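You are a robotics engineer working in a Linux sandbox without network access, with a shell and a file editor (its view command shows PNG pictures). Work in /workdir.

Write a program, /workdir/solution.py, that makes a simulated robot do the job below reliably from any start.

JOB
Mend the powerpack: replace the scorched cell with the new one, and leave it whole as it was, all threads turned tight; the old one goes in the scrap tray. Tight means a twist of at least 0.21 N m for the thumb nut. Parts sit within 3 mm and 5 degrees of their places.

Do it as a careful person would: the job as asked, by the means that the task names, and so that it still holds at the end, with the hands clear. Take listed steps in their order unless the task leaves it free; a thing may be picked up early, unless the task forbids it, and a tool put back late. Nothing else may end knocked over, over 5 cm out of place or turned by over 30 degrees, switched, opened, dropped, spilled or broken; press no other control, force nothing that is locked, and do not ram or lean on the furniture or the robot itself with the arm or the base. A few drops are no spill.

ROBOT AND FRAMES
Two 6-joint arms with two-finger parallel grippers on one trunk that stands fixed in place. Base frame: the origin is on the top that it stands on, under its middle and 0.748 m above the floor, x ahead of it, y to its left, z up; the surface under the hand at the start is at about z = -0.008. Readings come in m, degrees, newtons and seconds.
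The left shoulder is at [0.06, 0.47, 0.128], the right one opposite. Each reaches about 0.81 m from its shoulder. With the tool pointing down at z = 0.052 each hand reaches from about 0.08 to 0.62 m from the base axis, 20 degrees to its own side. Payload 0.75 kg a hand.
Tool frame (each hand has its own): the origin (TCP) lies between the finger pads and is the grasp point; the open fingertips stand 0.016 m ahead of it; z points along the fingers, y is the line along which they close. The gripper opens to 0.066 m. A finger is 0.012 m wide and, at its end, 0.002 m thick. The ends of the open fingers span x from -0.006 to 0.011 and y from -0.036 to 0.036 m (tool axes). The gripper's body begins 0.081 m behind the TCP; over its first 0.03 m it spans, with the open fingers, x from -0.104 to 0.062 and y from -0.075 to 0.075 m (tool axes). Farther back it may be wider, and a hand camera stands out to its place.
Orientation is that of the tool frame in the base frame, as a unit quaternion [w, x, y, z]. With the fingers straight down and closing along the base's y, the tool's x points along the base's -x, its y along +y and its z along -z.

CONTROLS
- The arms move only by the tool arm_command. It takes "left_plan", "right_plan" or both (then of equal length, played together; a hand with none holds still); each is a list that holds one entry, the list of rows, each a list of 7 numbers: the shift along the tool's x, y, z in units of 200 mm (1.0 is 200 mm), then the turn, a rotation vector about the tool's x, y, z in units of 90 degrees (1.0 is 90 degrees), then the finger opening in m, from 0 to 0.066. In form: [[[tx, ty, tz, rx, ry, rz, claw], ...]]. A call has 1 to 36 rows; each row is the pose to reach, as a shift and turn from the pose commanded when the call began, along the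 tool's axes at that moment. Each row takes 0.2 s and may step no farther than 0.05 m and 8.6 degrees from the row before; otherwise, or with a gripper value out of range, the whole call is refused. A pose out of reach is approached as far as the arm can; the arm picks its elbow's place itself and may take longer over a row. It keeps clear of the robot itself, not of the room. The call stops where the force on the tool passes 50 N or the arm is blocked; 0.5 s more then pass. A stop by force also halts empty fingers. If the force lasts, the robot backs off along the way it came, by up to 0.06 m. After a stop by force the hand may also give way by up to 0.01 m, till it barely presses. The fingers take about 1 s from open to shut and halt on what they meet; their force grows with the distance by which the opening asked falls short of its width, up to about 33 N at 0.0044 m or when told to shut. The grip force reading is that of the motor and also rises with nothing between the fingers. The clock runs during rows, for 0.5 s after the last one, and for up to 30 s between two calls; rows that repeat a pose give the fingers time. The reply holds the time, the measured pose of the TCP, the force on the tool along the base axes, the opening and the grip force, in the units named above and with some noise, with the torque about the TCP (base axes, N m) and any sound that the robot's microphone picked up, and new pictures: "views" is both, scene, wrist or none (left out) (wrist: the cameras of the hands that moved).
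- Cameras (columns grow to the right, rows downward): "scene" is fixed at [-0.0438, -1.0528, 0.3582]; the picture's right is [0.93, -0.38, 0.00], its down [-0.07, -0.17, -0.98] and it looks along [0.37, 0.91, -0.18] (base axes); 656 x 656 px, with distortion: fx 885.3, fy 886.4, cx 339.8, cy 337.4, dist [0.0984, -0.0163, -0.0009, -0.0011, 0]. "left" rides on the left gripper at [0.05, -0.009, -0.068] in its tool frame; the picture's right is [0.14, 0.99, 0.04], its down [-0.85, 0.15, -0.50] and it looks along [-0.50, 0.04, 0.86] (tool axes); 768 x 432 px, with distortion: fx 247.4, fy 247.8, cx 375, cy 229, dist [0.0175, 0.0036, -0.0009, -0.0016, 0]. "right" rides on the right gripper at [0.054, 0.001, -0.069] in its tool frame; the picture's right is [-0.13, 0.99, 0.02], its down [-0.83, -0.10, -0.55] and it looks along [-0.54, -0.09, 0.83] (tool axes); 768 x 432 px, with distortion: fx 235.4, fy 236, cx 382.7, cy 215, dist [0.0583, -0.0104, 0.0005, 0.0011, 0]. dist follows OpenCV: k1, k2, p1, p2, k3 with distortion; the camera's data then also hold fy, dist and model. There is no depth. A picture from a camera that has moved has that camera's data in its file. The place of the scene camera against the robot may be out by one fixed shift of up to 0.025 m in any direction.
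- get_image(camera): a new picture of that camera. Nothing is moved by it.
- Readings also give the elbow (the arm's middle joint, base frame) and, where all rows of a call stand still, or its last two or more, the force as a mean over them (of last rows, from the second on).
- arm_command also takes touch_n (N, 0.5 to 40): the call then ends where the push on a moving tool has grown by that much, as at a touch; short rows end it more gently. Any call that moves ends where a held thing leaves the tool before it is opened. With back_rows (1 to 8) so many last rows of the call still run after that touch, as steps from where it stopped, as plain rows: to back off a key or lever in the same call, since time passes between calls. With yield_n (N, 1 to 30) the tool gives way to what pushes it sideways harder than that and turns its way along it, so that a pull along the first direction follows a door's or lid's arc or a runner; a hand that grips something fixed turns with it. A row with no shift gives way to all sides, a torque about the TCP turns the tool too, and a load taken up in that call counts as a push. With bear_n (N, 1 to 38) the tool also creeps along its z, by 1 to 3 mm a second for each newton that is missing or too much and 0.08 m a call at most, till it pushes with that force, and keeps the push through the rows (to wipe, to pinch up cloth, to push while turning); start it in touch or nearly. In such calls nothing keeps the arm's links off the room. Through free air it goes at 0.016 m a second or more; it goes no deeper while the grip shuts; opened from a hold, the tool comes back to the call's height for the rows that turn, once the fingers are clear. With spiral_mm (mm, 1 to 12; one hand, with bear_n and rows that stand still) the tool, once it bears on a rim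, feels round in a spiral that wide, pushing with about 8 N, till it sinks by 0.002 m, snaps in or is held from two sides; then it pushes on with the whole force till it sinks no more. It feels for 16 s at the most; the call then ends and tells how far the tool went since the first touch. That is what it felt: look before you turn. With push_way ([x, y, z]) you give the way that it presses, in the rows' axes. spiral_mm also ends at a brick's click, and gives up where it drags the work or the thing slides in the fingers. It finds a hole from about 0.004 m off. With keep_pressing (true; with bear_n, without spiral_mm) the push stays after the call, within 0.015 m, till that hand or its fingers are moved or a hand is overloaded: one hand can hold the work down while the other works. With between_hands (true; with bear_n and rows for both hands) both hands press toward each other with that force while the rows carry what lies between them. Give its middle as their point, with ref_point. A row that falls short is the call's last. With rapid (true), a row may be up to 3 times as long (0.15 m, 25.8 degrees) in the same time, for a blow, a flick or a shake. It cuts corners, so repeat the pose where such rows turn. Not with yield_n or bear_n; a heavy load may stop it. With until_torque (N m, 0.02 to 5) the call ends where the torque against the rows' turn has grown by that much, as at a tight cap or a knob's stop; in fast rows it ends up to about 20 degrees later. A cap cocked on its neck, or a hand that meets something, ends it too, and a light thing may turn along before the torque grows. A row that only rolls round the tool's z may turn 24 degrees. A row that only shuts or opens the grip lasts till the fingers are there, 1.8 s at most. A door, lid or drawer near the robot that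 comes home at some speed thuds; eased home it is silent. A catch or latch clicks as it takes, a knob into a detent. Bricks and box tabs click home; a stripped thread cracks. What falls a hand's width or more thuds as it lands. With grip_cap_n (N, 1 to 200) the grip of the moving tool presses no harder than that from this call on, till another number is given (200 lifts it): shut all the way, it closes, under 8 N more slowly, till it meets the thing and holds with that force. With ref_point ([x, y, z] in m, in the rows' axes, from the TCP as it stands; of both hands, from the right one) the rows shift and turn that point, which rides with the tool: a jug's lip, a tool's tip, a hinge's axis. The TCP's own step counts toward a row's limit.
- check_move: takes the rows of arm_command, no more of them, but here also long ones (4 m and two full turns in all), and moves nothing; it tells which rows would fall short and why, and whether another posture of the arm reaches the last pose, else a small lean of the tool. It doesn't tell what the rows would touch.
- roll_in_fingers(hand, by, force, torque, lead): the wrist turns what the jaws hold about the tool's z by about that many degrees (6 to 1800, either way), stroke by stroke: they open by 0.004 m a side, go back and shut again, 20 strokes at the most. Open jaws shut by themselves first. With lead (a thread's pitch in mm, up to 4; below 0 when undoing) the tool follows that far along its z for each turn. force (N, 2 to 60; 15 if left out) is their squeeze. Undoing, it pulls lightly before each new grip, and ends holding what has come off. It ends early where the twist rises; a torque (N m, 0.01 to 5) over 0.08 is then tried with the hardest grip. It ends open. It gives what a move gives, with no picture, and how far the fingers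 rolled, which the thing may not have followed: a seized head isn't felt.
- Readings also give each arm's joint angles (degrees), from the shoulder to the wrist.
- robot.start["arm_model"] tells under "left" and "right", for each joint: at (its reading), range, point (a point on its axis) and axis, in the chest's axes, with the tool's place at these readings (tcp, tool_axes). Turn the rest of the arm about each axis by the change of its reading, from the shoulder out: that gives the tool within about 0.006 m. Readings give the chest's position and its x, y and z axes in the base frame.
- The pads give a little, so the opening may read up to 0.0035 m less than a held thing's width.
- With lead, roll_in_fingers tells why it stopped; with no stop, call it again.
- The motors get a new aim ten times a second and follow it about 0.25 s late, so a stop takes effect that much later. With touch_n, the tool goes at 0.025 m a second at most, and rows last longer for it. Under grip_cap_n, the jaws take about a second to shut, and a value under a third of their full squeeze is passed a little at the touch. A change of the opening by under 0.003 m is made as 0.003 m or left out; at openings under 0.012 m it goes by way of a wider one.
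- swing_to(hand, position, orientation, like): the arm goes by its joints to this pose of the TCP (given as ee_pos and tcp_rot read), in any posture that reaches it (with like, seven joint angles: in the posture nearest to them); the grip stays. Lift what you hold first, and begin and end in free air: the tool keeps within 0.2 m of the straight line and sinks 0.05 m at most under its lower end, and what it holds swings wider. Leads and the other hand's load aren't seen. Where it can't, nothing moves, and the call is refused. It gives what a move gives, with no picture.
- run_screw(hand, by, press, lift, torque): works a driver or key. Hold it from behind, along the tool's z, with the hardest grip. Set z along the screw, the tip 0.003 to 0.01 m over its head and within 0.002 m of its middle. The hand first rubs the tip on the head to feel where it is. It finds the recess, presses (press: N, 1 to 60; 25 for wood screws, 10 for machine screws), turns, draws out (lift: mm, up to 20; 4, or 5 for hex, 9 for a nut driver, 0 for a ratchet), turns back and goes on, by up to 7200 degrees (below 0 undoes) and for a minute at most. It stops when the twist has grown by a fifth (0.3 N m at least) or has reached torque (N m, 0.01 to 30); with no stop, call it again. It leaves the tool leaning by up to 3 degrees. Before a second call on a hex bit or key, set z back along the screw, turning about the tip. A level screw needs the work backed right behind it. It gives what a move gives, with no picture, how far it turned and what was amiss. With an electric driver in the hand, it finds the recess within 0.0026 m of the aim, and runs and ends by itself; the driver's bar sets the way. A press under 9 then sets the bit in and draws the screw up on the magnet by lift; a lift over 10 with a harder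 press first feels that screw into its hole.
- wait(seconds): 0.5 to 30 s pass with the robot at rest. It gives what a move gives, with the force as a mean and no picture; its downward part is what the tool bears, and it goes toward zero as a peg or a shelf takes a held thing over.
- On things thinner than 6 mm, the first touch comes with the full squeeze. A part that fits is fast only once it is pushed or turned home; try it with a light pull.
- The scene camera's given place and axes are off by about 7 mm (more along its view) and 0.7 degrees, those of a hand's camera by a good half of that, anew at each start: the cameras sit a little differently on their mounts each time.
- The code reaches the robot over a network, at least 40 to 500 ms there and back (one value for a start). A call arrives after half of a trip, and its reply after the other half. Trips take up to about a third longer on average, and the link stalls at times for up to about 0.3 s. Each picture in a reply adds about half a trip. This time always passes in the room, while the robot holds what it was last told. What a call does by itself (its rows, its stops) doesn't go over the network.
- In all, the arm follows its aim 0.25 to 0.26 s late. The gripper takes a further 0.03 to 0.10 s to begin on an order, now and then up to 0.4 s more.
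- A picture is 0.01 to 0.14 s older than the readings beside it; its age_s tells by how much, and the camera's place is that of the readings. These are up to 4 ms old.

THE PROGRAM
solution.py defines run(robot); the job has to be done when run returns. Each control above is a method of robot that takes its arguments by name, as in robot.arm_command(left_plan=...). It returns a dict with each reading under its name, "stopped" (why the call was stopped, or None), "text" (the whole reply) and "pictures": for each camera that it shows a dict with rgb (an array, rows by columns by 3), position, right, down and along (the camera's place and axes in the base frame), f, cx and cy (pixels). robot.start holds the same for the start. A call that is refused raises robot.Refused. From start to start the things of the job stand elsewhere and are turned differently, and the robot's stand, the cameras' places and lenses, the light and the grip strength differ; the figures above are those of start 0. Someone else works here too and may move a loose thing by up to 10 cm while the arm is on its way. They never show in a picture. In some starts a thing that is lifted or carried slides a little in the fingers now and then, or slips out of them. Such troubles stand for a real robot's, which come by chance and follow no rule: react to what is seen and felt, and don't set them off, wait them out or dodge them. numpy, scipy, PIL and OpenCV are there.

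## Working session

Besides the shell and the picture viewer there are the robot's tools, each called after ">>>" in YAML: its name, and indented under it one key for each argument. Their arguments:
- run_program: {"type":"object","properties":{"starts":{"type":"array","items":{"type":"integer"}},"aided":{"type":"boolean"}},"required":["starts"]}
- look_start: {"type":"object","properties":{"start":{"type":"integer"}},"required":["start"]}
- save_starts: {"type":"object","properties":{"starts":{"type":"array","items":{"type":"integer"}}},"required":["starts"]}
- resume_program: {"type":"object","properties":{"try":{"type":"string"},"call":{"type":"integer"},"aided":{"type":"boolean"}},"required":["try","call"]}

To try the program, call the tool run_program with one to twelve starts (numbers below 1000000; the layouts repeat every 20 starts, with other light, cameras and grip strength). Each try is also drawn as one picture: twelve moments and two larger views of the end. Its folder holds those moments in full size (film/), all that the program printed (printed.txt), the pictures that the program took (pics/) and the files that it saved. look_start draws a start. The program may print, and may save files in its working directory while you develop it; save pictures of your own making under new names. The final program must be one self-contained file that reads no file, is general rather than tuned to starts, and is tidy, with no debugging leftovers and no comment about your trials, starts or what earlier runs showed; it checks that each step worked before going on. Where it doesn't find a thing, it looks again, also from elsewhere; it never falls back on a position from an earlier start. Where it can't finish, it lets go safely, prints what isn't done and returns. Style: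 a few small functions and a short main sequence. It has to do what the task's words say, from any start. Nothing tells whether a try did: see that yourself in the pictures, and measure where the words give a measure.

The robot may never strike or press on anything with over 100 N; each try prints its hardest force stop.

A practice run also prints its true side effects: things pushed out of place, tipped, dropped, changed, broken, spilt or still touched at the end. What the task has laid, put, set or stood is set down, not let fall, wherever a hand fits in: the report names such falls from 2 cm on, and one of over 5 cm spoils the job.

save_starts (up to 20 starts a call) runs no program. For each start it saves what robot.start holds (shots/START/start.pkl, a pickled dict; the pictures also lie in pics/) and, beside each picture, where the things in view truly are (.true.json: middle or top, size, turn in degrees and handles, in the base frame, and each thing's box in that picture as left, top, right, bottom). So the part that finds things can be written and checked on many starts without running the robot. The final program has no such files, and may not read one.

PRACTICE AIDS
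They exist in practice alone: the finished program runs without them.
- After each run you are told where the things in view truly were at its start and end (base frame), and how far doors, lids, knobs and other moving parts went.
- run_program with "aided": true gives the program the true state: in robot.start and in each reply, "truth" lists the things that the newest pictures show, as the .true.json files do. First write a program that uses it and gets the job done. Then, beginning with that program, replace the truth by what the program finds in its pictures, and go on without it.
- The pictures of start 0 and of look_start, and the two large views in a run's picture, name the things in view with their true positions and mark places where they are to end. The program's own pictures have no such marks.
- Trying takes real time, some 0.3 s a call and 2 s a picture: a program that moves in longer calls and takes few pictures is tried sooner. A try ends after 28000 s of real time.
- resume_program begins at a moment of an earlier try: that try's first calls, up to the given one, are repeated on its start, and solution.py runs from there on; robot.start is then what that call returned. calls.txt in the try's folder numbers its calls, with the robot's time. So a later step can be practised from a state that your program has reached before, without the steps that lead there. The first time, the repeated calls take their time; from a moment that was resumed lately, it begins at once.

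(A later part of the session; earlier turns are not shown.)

```bash
cd /workdir; cat src/30_vision.py
```

```text
# ---------------------------------------------------------------- vision

STANDING = np.array([20 * MM, 20 * MM, 3 * MM, 0.5 * DEG, 0.5 * DEG, 20 * DEG])
ANYHOW = np.array([20 * MM] * 3 + [6 * DEG] * 3)

COLOURS = {  # hue and its spread in degrees, least saturation, range of brightness against the table
    "hood": (18, 25, 0.35, 0.2, 9), "tray": (0, 30, 0.35, 0.3, 9),
    "bar": (355, 25, 0.3, 0.3, 9), "pad": (52, 25, 0.3, 0.3, 9), "board": (222, 30, 0.4, 0.3, 9),
    "cell": (155, 35, 0.25, 0.15, 1.2), "old cell": (20, 40, 0.12, 0, 0.8), "handle": (0, 180, 0, 0, 0.6),
    "base": (0, 180, 0, 0, 0.7), "nut": (0, 180, 0, 0.7, 9),
}


class View:
    """One picture with its camera's pose, the table's colour in it and the bodies that block its sight."""

    def __init__(self, picture, T=None):
        self.picture, self.T, self.table, self.blinds, self.masks = picture, T, None, [], {}
        self.rgb = cv2.GaussianBlur(picture["rgb"].astype(np.float32), (0, 0), 0.7)
        self.dist = np.array(picture.get("dist", np.zeros(5)), float)
        self.focal = np.array([picture["f"], picture.get("fy", picture["f"])])
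        self.centre = np.array([picture["cx"], picture["cy"]])

    @property
    def eye(self):
        return self.T[:3, 3]

    def project(self, points):
        seen = (points - self.eye) @ self.T[:3, :3]
        depth = np.maximum(seen[..., 2], 1e-4)
        x, y = seen[..., 0] / depth, seen[..., 1] / depth
        k1, k2, p1, p2, _ = self.dist
        r = np.minimum(x * x + y * y, 3.5)
        grow = 1 + k1 * r + k2 * r * r + 2 * np.clip(p1 * y + p2 * x, -0.1, 0.1)
        return np.stack([x * grow + p2 * r, y * grow + p1 * r], -1) * self.focal + self.centre

    def read(self, image, points):
        return sample(image, self.project(points)[None])[0]

    def shows(self, points, bodies=()):
        pixels = self.project(points)
        shown = ((pixels > 4) & (pixels < np.array(self.rgb.shape[1::-1]) - 5)).all(-1)
        for body in self.blinds + list(bodies):
            shown[shown] = ~body.hides(self.eye, points[shown])
        return shown

    def edges_near(self, points, ways, reach):
        """For each model point: the normal, and the places and strengths of edges along it."""
        pixels = self.project(points)
        tangent = unit(self.project(points + 1e-4 * ways) - pixels)
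        normal = tangent[:, ::-1] * (1, -1)
        steps = np.arange(-reach - 2, reach + 3.0)
        grid = pixels[:, None] + steps[:, None] * normal[:, None]
        profile = sum(sample(self.rgb, grid + k * tangent[:, None]) for k in (-1.5, 0, 1.5)) / 3
        slope = norm(profile[:, 2:] - profile[:, :-2], axis=2)
        contrast = norm(np.log((profile[:, 3:-1] + 30) / (profile[:, 1:-3] + 30)), axis=2)
        a, b, c = slope[:, :-2], slope[:, 1:-1], slope[:, 2:]
        peak = (b > a) & (b >= c)
        offsets = steps[2:-2] + np.where(peak, (a - c) / np.minimum(a - 2 * b + c, -1e-6) / 2, 0)
        return normal, (pixels * normal).sum(1)[:, None] + offsets, peak * np.clip((contrast - 0.04) / 0.2, 0, 1)

    def fit(self, body, others=(), slack=STANDING, reaches=(9, 5, 3, 2)):
        """Draw the body's edges onto the picture's; returns the share of them that found support."""
        first, prior, weight = body.T, np.diag(slack ** -2.0), np.zeros(1)
        for reach in reaches:
            points, ways = body.outline(self.eye, 3 / self.focal[0])
            shown = self.shows(body.world(points), [body, *others])
            if shown.sum() < 10:
                return 0.0
            points, ways = points[shown], ways[shown]
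            normal, places, strengths = self.edges_near(body.world(points), ways @ body.T[:3, :3].T, reach)
            rows = np.arange(len(points))
            for spread in reach * np.array([0.6, 0.5, 0.4, 0.35]):
                nudged = body.world(points) + 1e-5 * np.r_[np.zeros((1, 3)), body.T[:3, :3].T][:, None]
                across = (self.project(nudged) * normal).sum(-1)
                slopes = (across[1:] - across[0]).T / 1e-5
                jacobian = np.c_[slopes, np.cross(points * body.size, slopes)] / (2 * spread)
                misses = (places - across[0][:, None]) / spread
                weights = strengths * np.exp(-misses ** 2 / 2)
                best = weights.argmax(1)
                miss, weight = misses[rows, best] / 2, weights[rows, best]
                step = np.linalg.solve(jacobian.T @ (jacobian * weight[:, None]) + prior,
                                       jacobian.T @ (weight * miss) - prior @ twist(inv(first) @ body.T))
                body.T = body.T @ pose(step[:3], step[3:])
        return weight.sum() / (len(weight) + 4)

    @cached_property
    def bare(self):
        """The mask of the bare table top."""
        tint = np.log((cv2.GaussianBlur(self.rgb, (0, 0), 0.8) + 5) / (self.table + 5))
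        alike = (tint.std(2) < 0.045) & (tint.mean(2) > -0.8)
        return cv2.morphologyEx(alike.astype(np.float32), cv2.MORPH_OPEN, np.ones((5, 5)))

    def coloured(self, kind):
        if kind not in self.masks:
            hue, spread, saturation, darkest, brightest = COLOURS[kind]
            hsv = cv2.cvtColor(self.rgb, cv2.COLOR_RGB2HSV)
            brightness = np.cbrt(((self.rgb + 5) / (self.table + 5)).prod(2))
            mask = ((np.abs(wrap(hsv[..., 0] - hue, 360)) <= spread) & (hsv[..., 1] >= saturation)
                    & (brightness > darkest) & (brightness < brightest))
            self.masks[kind] = np.pad((mask * (1 - self.bare))[1:-1, 1:-1], 1)
        return self.masks[kind]

    def colour_share(self, body, others=()):
        """How much of the body shows its colours; a body that is mostly hidden gets little."""
        shares = []
        for kind, points in body.patches():
            shown = self.shows(body.world(points), others)
            hits = self.read(self.coloured(kind), body.world(points))
            shares.append(hits[shown].sum() / max(shown.sum(), len(shown) / 2))
        return np.mean(shares)

    def match(self, body, guesses, others=(), slack=STANDING, by_colour=False):
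        """Fit from each guess and move the body to the best outcome. Returns its score, 0 if none will do."""
        outcomes = [(0.0, body.T)]
        for guess in guesses:
            body.T = guess
            edges = self.fit(body, others, slack)
            if edges > body.support:
                colours = self.colour_share(body, others) if by_colour else 1
                outcomes.append((edges * colours ** 0.3 * (colours > 0.25), body.T))
        score, body.T = max(outcomes, key=lambda outcome: outcome[0])
        return score

    def probes(self, body):
        """Groups of the body's points, each with the mask on which it should lie."""
        groups = [(self.coloured(kind), points) for kind, points in body.patches()]
        groups += [(1 - self.bare, body.filling()),
                   ((1 - groups[0][0] + 2 * self.bare) / 3, body.filling((5, 2, 2), 6 * MM))]
        return [(cv2.GaussianBlur(mask, (0, 0), 2) + 0.02, points) for mask, points in groups]

    def search(self, body, radius, rise):
        """The likeliest poses near the body's last place: trial poses climb onto its colours."""
        rest = flat(z=body.T[2, 3], yaw=yaw_of(body.T))
        probes = [(mask, carry(rest, points * body.size)) for mask, points in self.probes(body)]
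        seeds = lattice(*(c + np.arange(-radius, radius, 0.008) for c in body.T[:2, 3]), [probes[0][1][:, 2].mean()])
        seeds = seeds[self.shows(seeds) & (self.read(probes[0][0], seeds) > 0.4)]
        if not len(seeds):
            return []
        scores = np.zeros(400)
        trials = np.c_[CHANCE.choice(seeds, 400)[:, :2], CHANCE.uniform((-rise, 0), (rise, np.pi), (400, 2))]
        for stride in np.geomspace(1, 0.05, 40):
            tried, score = trials + CHANCE.normal(size=trials.shape) * (0.015, 0.015, 0, 0.4) * stride, 1
            x, y, z, yaw = tried.T[:, :, None]
            for mask, points in probes:
                places = x + 1j * y + points @ (1, 1j, 0) * np.exp(1j * yaw)
                score *= sample(mask, self.project(np.dstack([places.real, places.imag, z + points[:, 2]]))).mean(1)
            trials[score > scores], scores = tried[score > scores], np.maximum(score, scores)
        found = []
        while len(found) < 3 and scores.max() > 0.02:
            best = trials[scores.argmax()]
            found.append(flat(*best[:3], wrap(best[3], np.pi)) @ rest)
            scores[norm(trials[:, :2] - best[:2], axis=1) < 0.025] = 0
        return found

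    def find(self, body, others=(), radius=0.15, slack=STANDING):
        """Seek the body at its last place and round it; returns the score."""
        places = [T for T in self.search(body, radius, 0.75 * slack[2])
                  if all(other.distance(T[:3, 3]) > 5 * MM for other in others)]
        return self.match(body, [guess for T in [body.T] + places for guess in around(T)], others, slack, True)


def sample(image, pixels):
    pixels = np.clip(pixels, -9, 9999).astype(np.float32)
    return cv2.remap(image, pixels[..., 0], pixels[..., 1], cv2.INTER_LINEAR, borderMode=cv2.BORDER_REPLICATE)


def camera_pose(picture):
    axes = np.array([picture["right"], picture["down"], picture["along"]], float).T
    return pose(picture["position"], Rotation.from_matrix(axes).as_rotvec())


def around(T, spread=4 * MM):
    """The pose and four neighbours of it, as first guesses."""
    return [T] + [T @ flat(x * spread, y * spread) for x, y in product(ENDS, ENDS)]
```

```bash
cd /workdir; cat src/40_arm.py src/45_calib.py
```

```text
# ---------------------------------------------------------------- arms

JOINTS = [0, 1, 3, 4, 5, 6]
SHOULDER, ROLL = np.eye(6)[[1, 5]]
REACH = 0.585
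PRESS = 1.15 * DEG
SHAKE = np.array([0.7, 0.0, -1.2, 1.2, 1.5, 1.4]) * DEG


class Arm:
    """One arm: its kinematics, its calibration and its motions, in true poses."""

    def __init__(self, robot, side, lean):
        self.robot, self.side, self.lean, start = robot, side, lean, robot.start
        model, chest = start["arm_model"][side], np.array(start["chest position"])
        self.zero = np.radians(model["at"])[JOINTS]
        self.limits = np.radians(model["range"])[JOINTS]
        self.limits[4, 0] = 8 * DEG  # the wrist cannot pass through its stretched pose
        self.points = np.array(model["point"])[JOINTS] + chest
        self.axes = unit(np.array(model["axis"])[JOINTS])
        self.tool = pose(model["tcp"] + chest, Rotation.from_matrix(np.array(model["tool_axes"]).T).as_rotvec())
        self.points[5], self.axes[5] = self.tool[:3, 3], self.tool[:3, 2] * np.sign(self.axes[5] @ self.tool[:3, 2])
        self.shoulder = self.points[1]
        self.inward = -np.sign(self.shoulder[1])
        self.errors, self.table_colour = np.zeros(15), None
        self.mount = inv(self.read_pose(start)) @ camera_pose(start["pictures"][side])
        self.claw, self.load, self.grip = OPEN, None, None
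        self.note(start)
        self.aim = self.q

    def forward(self, q):
        """The tool's pose as the motors read it, and its Jacobian."""
        T, axes, points = np.eye(4), [], []
        for axis, point, angle in zip(self.axes, self.points, q - self.zero):
            axes.append(T[:3, :3] @ axis)
            points.append(carry(T, point))
            hinge = pose(turn=axis * angle)
            hinge[:3, 3] = point - hinge[:3, :3] @ point
            T = T @ hinge
        T = T @ self.tool
        return T, np.c_[np.cross(axes, T[:3, 3] - points), axes].T

    def true(self, q):
        return pose(self.errors[6:9]) @ self.forward(q + self.errors[:6])[0]

    def camera(self, q):
        return self.true(q) @ pose(self.errors[9:12], self.errors[12:15]) @ self.mount

    def bearing(self, place):
        return np.arctan2(place[1] - self.shoulder[1], place[0] - self.shoulder[0])

    def out(self, turn, radius, z):
        """The place at that radius from the shoulder, turned from ahead toward the other arm."""
        return np.r_[self.shoulder[:2] + radius * np.array([np.cos(turn), self.inward * np.sin(turn)]), z]

    def wrist(self, T):
        """The way from the shoulder to the wrist."""
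        return carry(T, (0, 0, -0.2)) - self.shoulder

    def within(self, T, z, radius=REACH):
        """The pose at that height, with the wrist drawn in to the radius, or as the arm's length demands."""
        T = flat(z=z - T[2, 3]) @ T
        wrist = self.wrist(T)
        span = np.clip(norm(wrist[:2]), 0.2, min(radius, np.sqrt(REACH ** 2 - wrist[2] ** 2)))
        return flat(*(unit(wrist[:2]) * span - wrist[:2])) @ T

    def joints(self, T, margin=2 * DEG):
        """The joint readings that put the hand truly at T, or None."""
        goal, bearing = pose(-self.errors[6:9]) @ T, self.bearing(T[:3, 3])
        roll = wrap(bearing - np.arctan2(-T[0, 1], T[1, 1]))
        q = np.array([self.inward * bearing, 0.3, 1.2, 0, 1.5, self.inward * roll])
        for _ in range(16):
            now, jacobian = self.forward(q)
            miss = gap_between(now, goal)
            if np.abs(miss).max() < 1e-5:
                q -= self.errors[:6]
                return q if (np.abs(q - self.limits.mean(1)) < np.ptp(self.limits, axis=1) / 2 - margin).all() else None
            step = np.linalg.solve(jacobian.T @ jacobian + 1e-7 * np.eye(6), jacobian.T @ miss)
            q += step * min(1, 0.6 / np.abs(step).max())
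        return None

    def solve(self, T):
        q = self.joints(T)
        if q is None:
            raise Trouble(f"the {self.side} hand cannot reach {T[:3, 3].round(3)}")
        return q

    def read_pose(self, reply):
        w, x, y, z = reply[self.side + "_tcp_rot"]
        return pose(reply[self.side + "_ee_pos"], Rotation.from_quat([x, y, z, w]).as_rotvec())

    def note(self, reply):
        """Take in the readings; the tool's place sharpens the coarse joint angles."""
        q = np.radians(reply[self.side + "_joint angles"])[JOINTS]
        now, jacobian = self.forward(q)
        trust = np.repeat([10.0, 1.2], 3)
        self.q = q + np.linalg.lstsq(np.r_[jacobian * trust[:, None], np.eye(6)],
                                     np.r_[gap_between(now, self.read_pose(reply)) * trust, np.zeros(6)], rcond=None)[0]
        self.reply, self.gap = reply, reply[self.side + "_finger_gap"]

    @property
    def hand(self):
        return self.true(self.q)

    def play(self, aims, claws=None, **options):
        """Command the joint aims, one a row."""
        claws = np.clip(claws or [self.claw] * len(aims), 0, OPEN).tolist()
        self.claw = claws[-1]
        for first in range(0, len(aims), 36):
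            batch, origin = aims[first:first + 36], inv(self.forward(self.aim)[0])
            steps = [twist(origin @ self.forward(q)[0]) / np.repeat([0.2, np.pi / 2], 3) for q in batch]
            plan = [[step.tolist() + [claw] for step, claw in zip(steps, claws[first:])]]
            self.note(self.robot.arm_command(**{self.side + "_plan": plan}, **options))
            self.aim = batch[-1]
            why = self.reply["stopped"] or "out of reach" * ("out of reach" in self.reply["text"])
            if why:
                self.anchor()
                raise Stopped(why)

    def anchor(self):
        """Command the present pose in absolute terms, since rows only give steps."""
        self.aim, T = self.q, self.forward(self.q)[0]
        x, y, z, w = Rotation.from_matrix(T[:3, :3]).as_quat().tolist()
        self.note(self.robot.swing_to(hand=self.side, position=T[:3, 3].tolist(), orientation=[w, x, y, z]))

    def set_claw(self, opening):
        self.play([self.poised()] * 3, [self.claw, opening, opening])

    def lead(self, q, ways=0.0):
        """How far the aims lie off joints that move these ways, by their sag and their friction."""
        radius = norm(self.forward(q)[0][:2, 3] - self.shoulder[:2])
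        return np.radians(np.array([0, 0.33 - 3.5 * radius, -0.5, 0.06, 0.1, 0])
                          + np.array([0.13, 0.3 + 1.65 * radius, 0.5, 0.15, 0.25, 0.1]) * ways)

    def poised(self):
        """The aim that leaves every joint in the middle of its friction."""
        return self.q + self.lead(self.q)

    def steady(self, bear=0.0):
        """The present aim, but for the shoulder: it bears down by a share of its friction."""
        return self.aim + SHOULDER * (self.q + self.lead(self.q, bear) - self.aim)

    def rests(self):
        """Whether something bears the hand up."""
        return self.aim[1] - self.steady(1)[1] > 0.5 * DEG

    def follow(self, path, pace=0.03):
        """Go along joint waypoints, easing in and out; pace is about the metres a row."""
        path = np.vstack([np.linspace(a, b, 8) for a, b in zip([self.q, *path], path)])
        steps = np.array([self.forward(a)[1] @ (b - a) for a, b in zip(path, path[1:])])
        marks = np.r_[0, np.cumsum(np.maximum(norm(steps[:, :3], axis=1), 0.32 * norm(steps[:, 3:], axis=1)) + 1e-9)]
        speeds = []
        while sum(speeds) < marks[-1]:
            speeds.insert(len(speeds) // 2, min(pace, 0.003 * (len(speeds) + 1)))
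        along = np.cumsum(speeds) / sum(speeds) * marks[-1]
        lead, last, aims = np.clip(self.aim - self.q, self.lead(self.q, -1), self.lead(self.q, 1)), self.q, []
        for q in np.array([np.interp(along, marks, column) for column in path.T]).T:
            lead = lead + (self.lead(q, np.sign(q - last)) - lead) * np.minimum(0.6, np.abs(q - last) / (0.4 * DEG))
            aims.append(q + lead)
            last = q
        self.play(aims + aims[-1:])

    def slide(self, T):
        """Go slowly and in a straight line."""
        count = int(norm(self.hand[:3, 3] - T[:3, 3]) / 0.02) + 1
        self.follow([self.solve(between(self.hand, T, k / count)) for k in range(1, count + 1)], 0.008)

    def look(self):
        view = View(self.robot.get_image(camera=self.side)["pictures"][self.side])
        view.q, view.gap = self.q, self.gap
        if self.load:
            self.load.T = self.hand @ self.grip
        return self.place(view)

    def place(self, view):
        """Give the view its pose by the present calibration."""
        view.T, view.table = self.camera(view.q), self.table_colour
        view.blinds = [Body("fingers", self.true(view.q), pieces=fingers(view.gap)[0])]
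        return view

    def hover(self, goal, height):
        """The goal's joints with only the shoulder raised."""
        return self.solve(goal) - SHOULDER * height / norm(goal[:2, 3] - self.shoulder[:2])

    def landing(self, goal, point):
        """The joints at which the shoulder alone brings the hand's point to its goal's height."""
        q = self.q.copy()
        for _ in range(3):
            now = carry(self.true(q), point)
            q[1] += (now[2] - carry(goal, point)[2]) / norm(now[:2] - self.shoulder[:2])
        return q

    def settle(self, goal, point=(0, 0, 0), tolerance=0.5 * MM, tries=6):
        """Shake the sticky joints into place, so that lowering the shoulder alone leads to the goal."""
        target, lead, middle = self.solve(goal), self.lead(self.q), self.poised()
        for attempt in range(tries):
            q = self.landing(goal, point)
            now, jacobian = self.true(q), self.forward(q + self.errors[:6])[1]
            jacobian[:3] += np.cross(jacobian[3:].T, now[:3, :3] @ point).T
            miss = gap_between(now @ pose(point), goal @ pose(point))
            if norm(miss[3:5]) > 0.9 * DEG and attempt < tries - 3 or norm(miss[:2]) > 3 * MM:
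                wanted, moving = target, SHAKE != 0
            else:
                wanted = q + np.r_[0, 0, 0, np.linalg.solve(jacobian[[0, 1, 5], 3:], miss[[0, 1, 5]])]
                moving = np.abs(wanted - q) * (0, 0, 0, 0.2, 0.2, 0.1) > tolerance
            if not moving.any():
                return
            middle = np.where(moving, wanted + lead, middle)
            self.play([middle + moving * SHAKE * (-1) ** k * (1 - k / 9) for k in range(10)])
            lead += moving * 0.3 * (wanted - self.q)

    def dip(self, goal, point=(0, 0, 0), press=-0.5 * DEG):
        """Lower the shoulder alone to the goal's height, or till the hand rests; press is an angle beyond."""
        start = self.steady()
        end = self.steady(1) + self.landing(goal, point) - self.q + press * SHOULDER
        for _ in range(4):
            self.play([*np.linspace(start, end, int(abs(end[1] - start[1]) / (0.4 * DEG)) + 2), end])
            missing = self.landing(goal, point) - self.q
            if missing[1] < 0.1 * DEG or self.rests():
                return
            start, end = end, end + missing

    def wiggle(self):
        """Circle and twist the hand a little with the wrist."""
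        t = np.arange(36)
        shifts = np.array([5 * MM * np.cos(t), 5 * MM * np.sin(t), 2.5 * DEG * np.sin(0.62 * t)])
        turns = np.linalg.solve(self.forward(self.q)[1][[0, 1, 5], 3:], shifts * np.minimum(t, 35 - t).clip(0, 10) / 10)
        self.play(self.aim + np.pad(turns.T, ((0, 0), (3, 0))))


# ---------------------------------------------------------------- calibration

DOUBTS = np.r_[np.array([2, 1, 1.5, 3, 3, 3]) * DEG, np.array([3, 3, 3, 1.2, 0.5, 0.5]) * MM, [0.3 * DEG] * 3,
               0.1, 0.1, 0.01, 0.5, 0.05]


def place_camera(arm, views):
    """Place the camera on the hand by the outline of the fingers in its pictures."""
    shifts = []
    for view in views:
        bare, outcomes = View(view.picture, arm.mount), []
        for guess in around(np.eye(4), 3 * MM):
            tips = Body("fingers", guess, pieces=fingers(view.gap)[1])
            outcomes.append((bare.fit(tips, slack=np.repeat([2.5 * MM, 0.25 * DEG], 3)), *twist(tips.T)))
        shifts.append(max(outcomes)[1:])
    arm.mount = inv(pose(*np.median(shifts, axis=0).reshape(2, 3))) @ arm.mount


def table_colour(views):
    """The colour of the table top, which is bluish."""
    ground = lattice(np.arange(0.2, 0.44, 0.01), np.arange(-0.55, 0.55, 0.01), [0])
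    colours = np.vstack([view.read(view.rgb, ground)[view.shows(ground)] for view in views])
    blueness = (colours[:, 2] + 5) / (colours[:, 0] + 5)
    return np.median(colours[blueness > np.quantile(blueness, 0.25)], axis=0)


def adjust(arm, pack, sightings, measure):
    """Choose the arm's errors so that its sightings agree; with measure, the pack's place and size too."""
    first, middle = level(pack.T, 0), flat(z=0.1)
    doubts = DOUBTS[:20 if measure else 15]

    def misses(x):
        arm.errors, found = x[:15], [x / doubts]
        if measure:
            pack.T, pack.size = first @ flat(*x[15:19]), 1 + x[19]
        for q, seen in sightings:
            seen = flat(*seen[:3, 3] * (pack.size - 1)) @ seen @ middle
            noise = np.repeat([0.5 * MM, 0.25 * DEG], 3) * max(norm(seen[:3, 3]) / 0.25, 1) ** 2
            found.append(twist(inv(pack.T @ middle) @ arm.camera(q) @ seen) / noise)
        return np.concatenate(found)

    left = misses(least_squares(misses, 0 * doubts, x_scale=doubts, loss="soft_l1", f_scale=2).x)
    return norm(left[len(doubts):].reshape(-1, 6), axis=1)


def calibrate(arm, pack, views, measure, seek=False):
    """Calibrate the arm on those views that show the pack, leaving out the ones that disagree."""
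    found = []
    for view in map(arm.place, views):
        ghost = copy(pack)
        score = view.find(ghost, (), 0.35, ANYHOW) if seek else view.match(ghost, around(pack.T), (), ANYHOW)
        found += [(score, view, ghost.T)] * bool(score)
    if seek and measure and found:
        pack.T = max(found, key=lambda outcome: outcome[0])[2]
    sightings = []
    for _, view, T in found:
        seen = inv(view.T) @ T @ flat(yaw=np.pi * (T[:3, 0] @ pack.T[:3, 0] < 0))
        sightings.append((view.q, flat(*seen[:3, 3] * (1 / pack.size - 1)) @ seen))
    while len(sightings) >= 2:
        misses = adjust(arm, pack, sightings, measure)
        if misses.max() < 6:
            return
        del sightings[misses.argmax()]
    raise Trouble(f"the {arm.side} camera does not see the pack")
```

```bash
cd /workdir; cat src/50_bench.py src/55_survey.py
```

```text
# ---------------------------------------------------------------- the bench

ROOM = 0.022
VOXEL = 0.01
AXES = np.arange(-0.15, 0.8, VOXEL), np.arange(-0.63, 0.631, VOXEL), np.arange(0, 0.5, VOXEL)
HAND = MM * np.vstack([lattice(*map(np.linspace, *box)) for box in (  # corners and counts of points
    ((-25, -75, -110), (25, 75, -77), (4, 10, 2)), ((-35, -35, -220), (35, 35, -140), (2, 2, 3)),
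    ((-104, -22, -145), (-45, 22, -95), (4, 3, 2)), ((40, -15, -80), (62, 15, -56), (2, 2, 2)),
    ((-20, -60, -55), (26, 60, -36), (3, 7, 2)), ((-12, -38, -15), (16, 38, -15), (2, 5, 1)),
    ((-3, -24, 0), (11, 24, 15), (2, 3, 2)))])
HOLDS = {  # the height at which a thing is pinched, its width there, the opening, its symmetry, the play along it
    "bar": (8.5, 36, 52, 1, 65), "pad": (10, 36, 52, 1, 65), "board": (5.5, 40, 56, 1, 65),
    "hood": (83, 56, 70, 1, 40), "handle": (23, 24, 42, 1, 46), "pack": (130, 24, 46, 1, 0),
    "nut": (10.5, 27, 36, 8, 0), "cell": (52, 18, 40, 18, 0), "old cell": (52, 18, 40, 18, 0),
}


def roomiest(options, room, enough=ROOM):
    """The first of the options that has room enough, or else the one with the most."""
    most, choice = 2 * MM, None
    for option in options:
        gap = room(option)
        if gap >= enough:
            return option
        if gap > most:
            most, choice = gap, option
    if choice is None:
        raise Trouble("there is no room for the hand")
    return choice


def least(gaps):
    """The least of the gaps, not looking past the first that is shut."""
    smallest = np.inf
    for gap in gaps:
        smallest = min(smallest, gap)
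        if gap < 2 * MM:
            break
    return smallest


def hold_on(part, lean=0.0, shift=0.0, turn=0.0):
    """The hand's pose in the frame of the part that it holds."""
    pinch = down((shift, 0, HOLDS[part.kind][0] * part.size * MM), turn, lean)
    return pinch @ flat((-1 if part.kind == "nut" else -3) * MM, 0, -8 * MM)


class Bench:
    """The arms, the known things on the table, and a map of all else that stands there."""

    def __init__(self, robot):
        self.arms = self.left, self.right = Arm(robot, "left", 0), Arm(robot, "right", 25 * DEG)
        self.pack, self.tray, self.new, self.old = Pack(), Body("tray"), Body("cell"), None
        self.things, self.fixtures, self.clutter, self.origin = [], [], None, None

    @property
    def table(self):
        return self.pack.T[2, 3] if self.origin is None else self.origin[2, 3]

    def others(self, *bodies):
        return [thing for thing in self.things if thing not in bodies]

    def carve(self, views):
        """Map the clutter: space is free where two views show bare table through it."""
        feet = [flat(*(arm.shoulder + arm.errors[6:9])[:2]) for arm in self.arms]
        self.fixtures = [Body("mast", pose(self.right.errors[6:9] / 2))] + [Body("arm's foot", T) for T in feet]
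        ground = lattice(*AXES[:2], [self.table])
        heights = np.full((len(views), len(ground)), 1.0)
        for (view, height), z in product(zip(views, heights), AXES[2][28::-2]):
            free = view.read(view.bare, ground + (0, 0, z)) > 0.9
            free[free] = view.shows(ground[free] + (0, 0, z), self.things[1:] + self.fixtures[:1])
            height[free] = z
        heights = np.sort(heights, axis=0)[1]
        for thing in self.things + self.fixtures:
            box = thing.filling((2, 2, 2), 0.025)
            heights[((thing.local(ground) > box[0]) & (thing.local(ground) < box[-1])).all(1)] = 0
        heights = np.pad(heights.reshape(len(AXES[0]), -1)[1:-1, 1:-1], 1, constant_values=1)
        self.clutter = distance_transform_edt(AXES[2] >= heights[..., None], VOXEL) - VOXEL / 2

    def room(self, points, *skip):
        """How near the points come to anything that stands on the table."""
        voxels = (points - (AXES[0][0], AXES[1][0], self.table)) / VOXEL
        return min([map_coordinates(self.clutter, voxels.T, order=1, mode="nearest").min()]
                   + [thing.distance(points) for thing in self.others(*skip) + self.fixtures])

    def floor_room(self, thing, T):
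        return self.room(carry(T, thing.filling((10, 3, 2), 0) * thing.size), thing)

    def hand_room(self, arm, T, *skip):
        """The room round the hand at T; it counts as less near the table and the ends of the arm's reach."""
        wrist, points = arm.wrist(T), carry(T, HAND)
        spare = min(ROOM + 1.3 * (REACH - norm(wrist)), norm(wrist[:2]) - 0.17,
                    points[HAND[:, 2] < -0.03, 2].min() - self.table + ROOM / 2)
        return min(spare, self.room(points, *skip)) if spare > 0 and arm.joints(T, 8 * DEG) is not None else 0

    def access(self, arm, hold, part, T, *skip):
        """The hand's room to hold the part at T, and T turned for it, facing away from the shoulder if it can."""
        count, best = HOLDS[part.kind][3], (0, T)
        options = [T @ flat(yaw=2 * np.pi * k / count) for k in range(count)]
        for option in sorted(options, key=lambda option: (option @ hold)[:2, 0] @ (T[:2, 3] - arm.shoulder[:2])):
            if best[0] < ROOM and abs((option @ hold)[2, 1]) < 0.2:
                gap = self.hand_room(arm, option @ hold, part, *skip)
                best = (gap, option) if gap > best[0] else best
        return best

    def spot(self, part, *users):
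        """A free place for the part, well away from the pack, that suits each pair of arm and hold."""
        places = lattice(np.arange(0.04, 0.6, 0.02), np.arange(-0.52, 0.53, 0.015), [self.table],
                         np.radians([0] if HOLDS[part.kind][3] > 1 else range(-150, 31, 30)))
        arms = {arm for arm, _ in users}
        for arm in arms:
            radii = norm(places[:, :2] - arm.shoulder[:2], axis=1)
            places = places[(radii > 0.24) & (radii < (0.48 if len(arms) == 1 else 0.57 + 0.2 * arm.lean))]
        places = places[np.argsort(0.03 * np.abs(places[:, 3]) - places[:, 1] + 0.1 * np.abs(places[:, 0] - 0.36))]

        def gaps(T):
            yield self.floor_room(part, T)
            yield from (self.access(*user, part, T)[0] for user in users)

        return self.access(*users[0], part, roomiest((flat(*place) for place in places), lambda T: least(gaps(T))))[1]

    def travel(self, arm, goal):
        """Rise, swing across at the lowest height that is clear, and come down to the goal."""
        start, points = arm.hand, HAND
        if arm.load:
            points = np.r_[HAND, carry(arm.grip, arm.load.filling((10, 3, 3), 0) * arm.load.size - (0, 0, 0.012))]
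        low = max(start[2, 3], goal[2, 3])

        def swing(z, radius):
            ends = (start, REACH), (start, radius), (goal, radius), (goal, REACH)
            return [arm.joints(arm.within(T, z, span), 0) for T, span in ends]

        def room(way):
            path = swing(*way)
            if any(q is None for q in path):
                return 0
            path = [q for a, b in zip(path, path[1:]) for q in np.linspace(a, b, int(norm(a - b) / 0.07) + 1)]
            return max(self.room(np.vstack([carry(arm.true(q), points) for q in path]), arm.load), way[0] / 100)

        way = roomiest([(z, radius) for radius in (REACH, 0.36, 0.28) for z in np.arange(low, max(low + MM, 0.35), 0.03)], room)
        up, back = ([arm.solve(arm.within(T, z)) for z in np.arange(T[2, 3], way[0], 0.03)[1:]] for T in (start, goal))
        arm.follow(up + swing(*way) + back[::-1] + [arm.solve(goal)])

    def park(self, *arms):
        for arm in arms:
            rest = down(arm.out(0, 0.25, 0.3))
            if norm(gap_between(arm.hand, rest)[:3]) > 0.04:
                self.travel(arm, rest)

    def view(self, arm, point, yaw, height=0.11, lean=0.0):
        """Look at the point from above, facing along yaw, from as near as there is room."""
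        self.park(*(other for other in self.arms if other is not arm))
        arm.claw = 0 if arm.load else OPEN
        T = down(point, yaw, lean) @ flat(height / 4, 0, -height)
        options = (arm.within(flat(*point, turn) @ flat(*-point) @ T, T[2, 3] + rise, norm(arm.wrist(T)[:2]) - draw)
                   for draw, rise, turn in lattice((0, 0.03, 0.06, 0.1, 0.15), (0, 0.03, 0.06, 0.1), (0, 0.4, -0.4)))
        self.travel(arm, roomiest(options, lambda option: self.hand_room(arm, option)))
        return arm.look()


# ---------------------------------------------------------------- finding things

SWEEP = np.array([(0.32, turn, 90, -12) for turn in (-5, 15, 35, 55, 75)]
                 + [(0.22, 90, 90, 0), (0.32, 75, 30, 15), (0.32, 75, -25, 20), (0.32, 50, 20, 20), (0.32, 30, 0, 0)])
CLOSE_UPS = np.radians([(0, 0), (60, 10), (110, -10), (150, 0), (30, -15), (0, 20), (-40, 15), (-80, -5), (-140, 0)])


def sweep(arm):
    """Pictures from high above the table; each time from slightly different places."""
    views = []
    for radius, turn, facing, lean in SWEEP * (CHANCE.uniform(0.97, 1.08), DEG, DEG, DEG):
        arm.follow([arm.solve(down(arm.out(turn, radius, 0.32), arm.inward * (turn + facing), lean))])
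        views.append(arm.look())
    arm.follow([arm.solve(down(arm.out(0, 0.25, 0.3)))])
    place_camera(arm, views)
    arm.table_colour = table_colour(views)
    return views


def discover(bench, body, views):
    """Put the body where most of the views agree that it stands."""
    found = []
    for view in views:
        body.T = flat(0.3, -0.05, bench.table)
        found.append((view.find(body, bench.things, 0.4), body.T))
    votes = [sum(score for score, other in found if apart(T, other) < 0.02) + own for own, T in found]
    if max(votes) < 1:
        raise Trouble(f"the {body.kind} is not to be seen")
    body.T = level(found[np.argmax(votes)][1], bench.table)
    bench.things.append(body)


def survey(bench):
    """Calibrate both arms on the pack, find the tray and the new cell, and map the rest."""
    left, right, pack = bench.left, bench.right, bench.pack
    for arm in bench.arms:
        arm.anchor()
        arm.follow([arm.solve(T) for T in (arm.within(arm.hand, 0.32, 0.3), down(arm.out(0, 0.25, 0.3)))])
    rights, lefts = sweep(right), sweep(left)
    pack.T, bench.things = flat(0.3, 0.05), [pack]
    for seek in (True, False):
        calibrate(left, pack, lefts, True, seek)
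    bench.carve(list(map(left.place, lefts)))
    top = pack.world((0, 0, 0.1))
    lefts += [bench.view(left, top, left.bearing(top) + turn, 0.13, lean) for turn, lean in CLOSE_UPS]
    calibrate(left, pack, lefts, True)
    for seek in (True, False):
        calibrate(right, pack, rights, False, seek)
    pack.T = pack.T @ flat(yaw=np.pi * (np.cos(yaw_of(pack.T) - left.bearing(top)) < 0))
    for part in pack.parts + [bench.new]:
        part.size = pack.size
    views = [*map(left.place, lefts), *map(right.place, rights)]
    for body in (bench.tray, bench.new):
        discover(bench, body, views)
    bench.carve(views)
    bench.origin = pack.T


def locate(bench, arm, body):
    """Look at a thing from close by; if it is not at its place, look round for it."""
    for _ in range(3):
        body.T = level(body.T, bench.table)
        last, top = body.T, body.world(body.filling().max(0) * (0, 0, 0.8))
        yaw = arm.bearing(top)
        if body.kind in HOLDS:
            yaw = yaw_of(bench.access(arm, hold_on(body, arm.lean), body, last)[1])
        views = (bench.view(arm, top, yaw + turn, height) for turn, height in ((0, 0.11), (0, 0.2), (2, 0.2), (-2, 0.2)))
        view = next((view for view in views if view.find(body, bench.others(body))), None)
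        if view is None:
            break
        body.T = upright(body)
        if apart(body.T, last) < 0.015:
            return view
    raise Trouble(f"the {body.kind} is not to be seen")


def upright(body):
    """The body's pose without the tilt that a fit leaves, its top kept in place."""
    top = flat(z=body.filling().max(0)[2] * body.size)
    return level(body.T @ top) @ inv(top)


def find_scorched(bench):
    """The one cell of the pack whose sleeve is not green."""
    pack, arm = bench.pack, bench.left
    locate(bench, arm, pack)
    middle = pack.world((0, 0, 0.06))
    for side in ENDS:
        view = bench.view(arm, middle, yaw_of(pack.T) + side * np.pi / 2)
        shares = [view.colour_share(Body("cell", pack.seat(cell), pack.size)) for cell in pack.cells]
        least, next_least = sorted(shares)[:2]
        if least < 0.5 * next_least:
            return pack.cells[np.argmin(shares)]
    raise Trouble("no scorched cell is to be seen")
```

```bash
cd /workdir; cat src/60_skills.py src/70_job.py
```

```text
# ---------------------------------------------------------------- handling

IN_SEAT = np.array([2 * MM, 2 * MM, 1.5 * MM, 0.5 * DEG, 0.5 * DEG, 10 * DEG])
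PECKS = MM * np.r_[[(0, 0)], ring(1.5, corners=6), ring(2.8, corners=9)]
STROKE = 315 * DEG
TIGHT, SNUG = 0.36, 0.27  # twists as the wrist reads them, with its own friction


def holds(arm, part):
    return arm.claw == 0 and abs(arm.gap / MM + 1 - HOLDS[part.kind][1] * part.size) < 3.5


def grasp(bench, arm, part, hold):
    """Come down on the part, after a last look, and shut the fingers on it."""
    last, pack = part.T, copy(bench.pack)
    arm.claw = HOLDS[part.kind][2] * part.size * MM
    bench.travel(arm, arm.true(arm.hover(last @ hold, 0.042)))
    view = arm.look()
    if part in pack.parts:
        pack.stack([other for other in pack.parts if other is not part])
        shifts = lattice([0], [0], (0, 3 * MM, 6 * MM), (0, 0.26, -0.26))[:9 if part in pack.nuts else 1]
        view.match(part, [last @ flat(*shift) for shift in shifts], [pack], IN_SEAT)
    elif not view.find(part, bench.others(part)) or apart(part.T, last) > 0.012:
        raise Trouble(f"the {part.kind} has moved")
    part.T = upright(part)
    if HOLDS[part.kind][3] > 1:
        part.T = flat(*part.T[:3, 3], yaw_of(last) + wrap(yaw_of(part.T) - yaw_of(last), np.pi / 4) * (part in pack.nuts))
    goal = level(part.T, min(part.T[2, 3], last[2, 3] + 2 * MM)) @ hold
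    arm.follow([arm.hover(goal, 0.034)])
    arm.settle(goal)
    arm.dip(goal)
    if arm.hand[2, 3] > goal[2, 3] + 7 * MM:
        raise Trouble(f"the fingers do not get round the {part.kind}")
    arm.set_claw(0)
    if not holds(arm, part):
        raise Trouble(f"the fingers missed the {part.kind}")


def check_load(arm, *others):
    """Make sure that the load is in the fingers, and see how it sits there; they centre and square it."""
    part = arm.load
    if not holds(arm, part):
        raise Trouble(f"the {part.kind} has slipped out")
    square = pose(turn=np.cross(arm.grip[:3, 1], (0, np.sign(arm.grip[1, 1]), 0))) @ arm.grip
    arm.grip = flat(y=-square[1, 3]) @ square
    view, lengthwise = arm.look(), 0.15 * MM if HOLDS[part.kind][4] else 2 * MM
    view.match(part, [flat(z=-drop * MM) @ part.T for drop in (0, 3, 6)], others,
               np.array([lengthwise, 0.3 * MM, 2 * MM, 0.5 * DEG, 1.5 * DEG, 0.3 * DEG]))
    arm.grip = inv(arm.hand) @ part.T
    return view


def lift(bench, arm):
    """Raise the load slowly, and clear of the studs if it is over the pack."""
    T, pack = arm.hand @ arm.grip, bench.pack
    over = pack.distance(level(T, bench.table)[:3, 3]) < 0.01
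    rise = bench.table + (STUD_TOP * pack.size + 20 if over else 40) * MM - T[2, 3]
    if rise > 0 and over:
        arm.slide(flat(z=rise) @ arm.hand)
    elif rise > 0:
        arm.follow([arm.hover(arm.hand, rise)], 0.008)
    check_load(arm)


def set_down(arm, T, tolerance):
    """Lower the load till it rests, and let go if that is at T's height."""
    goal = T @ inv(arm.grip)
    for depth in np.arange(0, tolerance, 4 * MM):
        arm.dip(flat(z=-depth) @ goal, press=PRESS)
        if arm.rests():
            break
    if not arm.rests() or abs(arm.hand[2, 3] - goal[2, 3]) > tolerance:
        raise Trouble(f"the {arm.load.kind} does not come to rest where it should")
    arm.load.T = level(arm.hand @ arm.grip, T[2, 3])
    let_go(arm)


def let_go(arm):
    part, arm.load = arm.load, None
    arm.set_claw(HOLDS[part.kind][2] * part.size * MM if part else max(arm.gap + 0.011, 0.036))


def lay(bench, arm, T):
    bench.travel(arm, arm.true(arm.hover(T @ inv(arm.grip), 0.04)))
    check_load(arm)
    arm.follow([arm.hover(T @ inv(arm.grip), 0.03)])
    set_down(arm, T, 0.012)


def at_seat(bench, part, way):
    """The part's pose in its seat, turned as the hand faces there: for a nut, ready to turn it that way."""
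    T = bench.pack.seat(part)
    bearing = bench.left.bearing(T[:3, 3])
    roll = -way * 143 * DEG if part.kind == "nut" else wrap(yaw_of(T) + np.pi * (part.home[0] < 0) - bearing)
    return flat(*T[:3, 3], bearing + np.clip(roll, -167 * DEG, 167 * DEG))


def pick_up(bench, arm, hold, part):
    """Pick the part up from the table."""
    part.T = bench.access(arm, hold, part, part.T)[1]
    grasp(bench, arm, part, hold)
    arm.load, arm.grip = part, inv(arm.hand) @ part.T
    lift(bench, arm)


def fetch(bench, arm, part):
    """Take the part from the table; where the arm cannot get at it, it is first moved by any hand and hold."""
    plain = arm, hold_on(part, arm.lean)
    shifts = np.unique(np.linspace(-1, 1, 5) * HOLDS[part.kind][4] * MM)
    ways = [hold_on(part, *way) for way in product(np.radians([25, 0, -25, 45, -45]), shifts, (0, np.pi))]
    ways.sort(key=lambda hold: round(abs(hold[0, 3]) / 0.025))
    for _ in range(3):
        nearer = min(bench.arms, key=lambda other: norm(part.T[:3, 3] - other.shoulder) - 0.15 * (other is arm))
        locate(bench, nearer, part)
        if bench.access(*plain, part, part.T)[0] > ROOM / 3:
            return pick_up(bench, *plain, part)
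        helper, hold = roomiest([(other, way) for way in ways for other in bench.arms],
                                lambda user: bench.access(*user, part, part.T)[0])
        pick_up(bench, helper, hold, part)
        lay(bench, helper, bench.spot(part, (helper, hold), plain))
    raise Trouble(f"the {arm.side} hand cannot get at the {part.kind}")


def grasp_in_seat(bench, part, way):
    locate(bench, bench.left, bench.pack)
    part.T = at_seat(bench, part, way)
    grasp(bench, bench.left, part, hold_on(part))


def take_out(bench, part):
    """Take the part off the pack."""
    arm, pack = bench.left, bench.pack
    grasp_in_seat(bench, part, 1)
    if part in pack.nuts:
        unscrew(arm, part, pack.seat(part))
    pack.stack([other for other in pack.parts if other is not part])
    bench.things.append(part)
    arm.load, arm.grip = part, inv(arm.hand) @ part.T
    lift(bench, arm)


def stroke(arm, nut, turn, height):
    """Turn the nut that far, or as far as the wrist goes, the shoulder bearing toward that height."""
    if np.sign(turn) * arm.aim[5] > STROKE / 2 - 3 * DEG:
        regrip(arm, np.sign(turn))
    if not holds(arm, nut):
        raise Trouble("the nut has left the fingers")
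    start = arm.steady(np.clip((arm.hand[2, 3] - height) / (1.5 * MM), -0.7, 1.6))
    turn = np.clip(start[5] + turn, -STROKE / 2, STROKE / 2) - start[5]
    aims = np.linspace(start, start + turn * ROLL, int(abs(turn) / (23 * DEG)) + 2)
    nut.free += turn
    arm.play([*aims, aims[-1]])
    return arm.reply[arm.side + "_wrist_torque"][2]


def regrip(arm, way):
    """Open, roll back by whole flats of the nut, and shut again."""
    back = list(np.linspace(arm.steady(), arm.steady() - way * STROKE * ROLL, 15))
    arm.play(back[:1] * 2 + back + back[-1:] * 2, [0, 0] + [arm.gap + 0.01] * 16 + [0])


def unscrew(arm, nut, seat):
    """Turn the gripped nut off its thread, the hand rising with it."""
    top = (seat @ hold_on(nut))[2, 3] + 7.5 * MM * nut.size
    for _ in range(6):
        stroke(arm, nut, 5 * DEG, arm.hand[2, 3])
    for height in np.minimum(arm.hand[2, 3] + 0.9 * MM * np.arange(1, 11), top):
        stroke(arm, nut, STROKE, height)
    nut.T = flat(*arm.hand[:2, 3], seat[2, 3] + 7.5 * MM * nut.size, yaw_of(arm.hand) + np.pi)


def tighten(arm, nut):
    """Screw the gripped nut down: by whole strokes while it is sure to run free, then feeling the twist.

    A twist that stays snug and grows no more means that the pack has begun to turn along.
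    """
    height, twists = arm.hand[2, 3], [0]
    while min(twists[-2:]) < TIGHT and min(twists[-6:]) < SNUG:
        if nut.free < -9 * STROKE or min(twists[-14:]) > 0.15:
            raise Trouble("the nut does not come tight")
        twists.append(stroke(arm, nut, -5 * DEG if twists[-1] > 0.15 else -max(nut.free, 22 * DEG), height))
    let_go(arm)


def enter(arm, pack, entry, bores):
    """Bring the load to where its bores meet their guides, and feel round till it sinks in."""
    for shift in PECKS:
        goal, point = flat(*shift) @ entry @ inv(arm.grip), carry(arm.grip, bores.mean(0))
        arm.follow([arm.hover(goal, 0.012)])
        arm.settle(goal, point)
        arm.dip(goal, point, PRESS)
        if len(bores) > 1 and arm.hand[2, 3] > goal[2, 3] - 5 * MM:
            arm.wiggle()
        check_load(arm, pack)
        if (carry(entry, bores) - carry(arm.load.T, bores))[:, 2].min() > 3.2 * MM:
            return
    raise Trouble(f"the {arm.load.kind} does not slip into place")


def aim_at_seat(bench, part):
    """Hold the load over its seat and return the seat's pose as it is seen from there."""
    arm, pack = bench.left, bench.pack
    over = flat(z=((STUD_TOP - part.home[1]) * pack.size + 28) * MM)
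    bench.travel(arm, over @ at_seat(bench, part, -1) @ inv(arm.grip))
    view = check_load(arm)
    if part not in pack.layers:
        view.match(pack, around(pack.T, 3 * MM), [part])
        pack.T = upright(pack)
    return at_seat(bench, part, -1)


def mount(bench, part):
    """Fetch the part and slip it into its seat; a nut is started on its thread."""
    arm, pack = bench.left, bench.pack
    locate(bench, arm, pack)
    fetch(bench, arm, part)
    seat = aim_at_seat(bench, part)
    depth, guide = 96 * (part.kind == "hood"), 27.5 if part.kind == "cell" else STUD_TOP
    bores = np.array([(x, 0, depth) for x in (STUDS if part in pack.layers else [0])]) * MM * pack.size
    entry = flat(z=(guide - depth - part.home[1]) * MM * pack.size) @ seat
    if part.kind in ("hood", "cell"):
        arm.settle(level(seat, arm.load.T[2, 3] - 5 * MM) @ inv(arm.grip), arm.grip[:3, 3])
        arm.slide(flat(z=0.02) @ entry @ inv(arm.grip))
    enter(arm, pack, entry, bores)
    if part in pack.nuts:
        part.free = 6 * STROKE
        stroke(arm, part, -STROKE, seat[2, 3])
        let_go(arm)
    else:
        arm.slide(flat(z=8 * MM) @ seat @ inv(arm.grip))
        set_down(arm, seat, 4.5 * MM)
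    bench.things.remove(part)
    pack.stack(pack.parts + [part])


def free_hand(bench, arm):
    """After a mishap, lay aside what the hand still holds, or see where its load has got to."""
    part, pack = arm.load, bench.pack
    if part and holds(arm, part):
        lift(bench, arm)
        return lay(bench, arm, bench.spot(part, (arm, inv(arm.grip))))
    if arm.claw == 0:
        let_go(arm)
    if part:
        part.T = level(arm.hand @ arm.grip, bench.table)
        if part.home and apart(part.T, pack.seat(part)) < 0.008:
            bench.things.remove(part)
            pack.stack(pack.parts + [part])
        else:
            locate(bench, arm, part)


# ---------------------------------------------------------------- the job

def work_place(bench):
    """The nearest place for the pack where the left hand has room to work on all of it."""
    arm, pack, ghost = bench.left, bench.pack, copy(bench)
    ghost.pack = copy(pack)
    reaches = [(pack.layers[3], 0, 0.17), (pack.layers[0], 0, 0), *product(pack.cells[::5], [0], (0.15, 0)),
               *product(pack.nuts, [0], [0.06]), *product(pack.nuts, np.linspace(-1, 1, 7), [0])]

    def room(T):
        ghost.pack.T = T
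        hands = (flat(z=z) @ at_seat(ghost, part, way) @ hold_on(part) for part, way, z in reaches)
        gap = least(bench.hand_room(arm, hand, pack) for hand in hands)
        return gap and min(gap, *(bench.floor_room(pack, between(pack.T, T, k / 4)) * (2 - k / 4) for k in range(1, 5)))

    shifts = lattice(0.02 * np.arange(-6, 7), 0.02 * np.arange(-4, 10), [0], 15 * DEG * np.arange(-4, 5))
    shifts = shifts[np.argsort(norm(shifts * (1, 1, 1, 0.08), axis=1))]
    return roomiest((flat(x, y) @ pack.T @ flat(yaw=turn) for x, y, _, turn in shifts), room)


def slide_pack(bench, T):
    """Slide the pack along the table by its handle; it is too heavy to be lifted."""
    arm, pack = bench.left, bench.pack
    for _ in range(3):
        locate(bench, arm, pack)
        if norm(gap_between(pack.T, T) * (1, 1, 0, 0, 0, 0.1)) < 0.014:
            return
        grasp(bench, arm, pack, hold_on(pack))
        arm.slide(level(T, pack.T[2, 3] + 8 * MM) @ inv(pack.T) @ arm.hand)
        arm.dip(T @ hold_on(pack))
        let_go(arm)
        pack.T = level(T, pack.T[2, 3])
    raise Trouble("the pack does not slide to its place")


def bring_pack_into_reach(bench):
    slide_pack(bench, work_place(bench))


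def put_pack_back(bench):
    slide_pack(bench, bench.origin)


def take_off(bench, part, *helpers):
    if part in bench.pack.parts:
        place = bench.spot(part, *((arm, hold_on(part, arm.lean)) for arm in (bench.left, *helpers)))
        take_out(bench, part)
        lay(bench, bench.left, place)


def scrap_old_cell(bench):
    def in_tray(arm):
        floor = level(bench.tray.T, bench.table + 3 * MM)
        places = (bench.access(arm, hold_on(old, arm.lean), old, floor @ flat(x), bench.tray) for x in (0, 0.025, -0.025))
        return max(places, key=lambda place: min(place[0], ROOM))

    old = bench.old = bench.old or find_scorched(bench)
    old.kind = "old cell"
    arm = max(bench.arms, key=lambda arm: min(in_tray(arm)[0], ROOM))
    if arm is bench.left and old in bench.pack.parts:
        take_out(bench, old)
    else:
        take_off(bench, old, arm)
        fetch(bench, arm, old)
    locate(bench, arm, bench.tray)
    lay(bench, arm, in_tray(arm)[1])
    locate(bench, arm, bench.tray)
    if bench.tray.distance(old.world((0, 0, 0.01))):
        raise Trouble("the old cell is not in the tray")


def fit_new_cell(bench):
    bench.new.home = bench.old.home
    put_on(bench, bench.new)


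def put_on(bench, part):
    if part not in bench.pack.parts:
        mount(bench, part)
    if part in bench.pack.nuts:
        grasp_in_seat(bench, part, -1)
        tighten(bench.left, part)


def clear_hands(bench):
    bench.park(*bench.arms)


def attempt(bench, step, *parts):
    """Do a step, beginning it anew after a mishap; True once it has worked."""
    for _ in range(5):
        try:
            for arm in bench.arms:
                free_hand(bench, arm)
            step(bench, *parts)
            return True
        except (Trouble, bench.left.robot.Refused) as trouble:
            print(f"{title(step, *parts)}: {trouble}")
    return False


def title(step, *parts):
    return " ".join(step.__name__.split("_") + [part.kind for part in parts])


def run(robot):
    bench = Bench(robot)
    nuts, layers = bench.pack.nuts, bench.pack.layers
    steps = [(survey,), (bring_pack_into_reach,),
             *[(take_off, part) for part in nuts + layers[::-1]],
             (scrap_old_cell,), (fit_new_cell,),
             *[(put_on, part) for part in layers + nuts[::-1]],
             (put_pack_back,), (clear_hands,)]
    while steps and attempt(bench, *steps[0]):
        del steps[0]
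    if steps:
        print("Not done:", ", ".join(title(*step) for step in steps))
```

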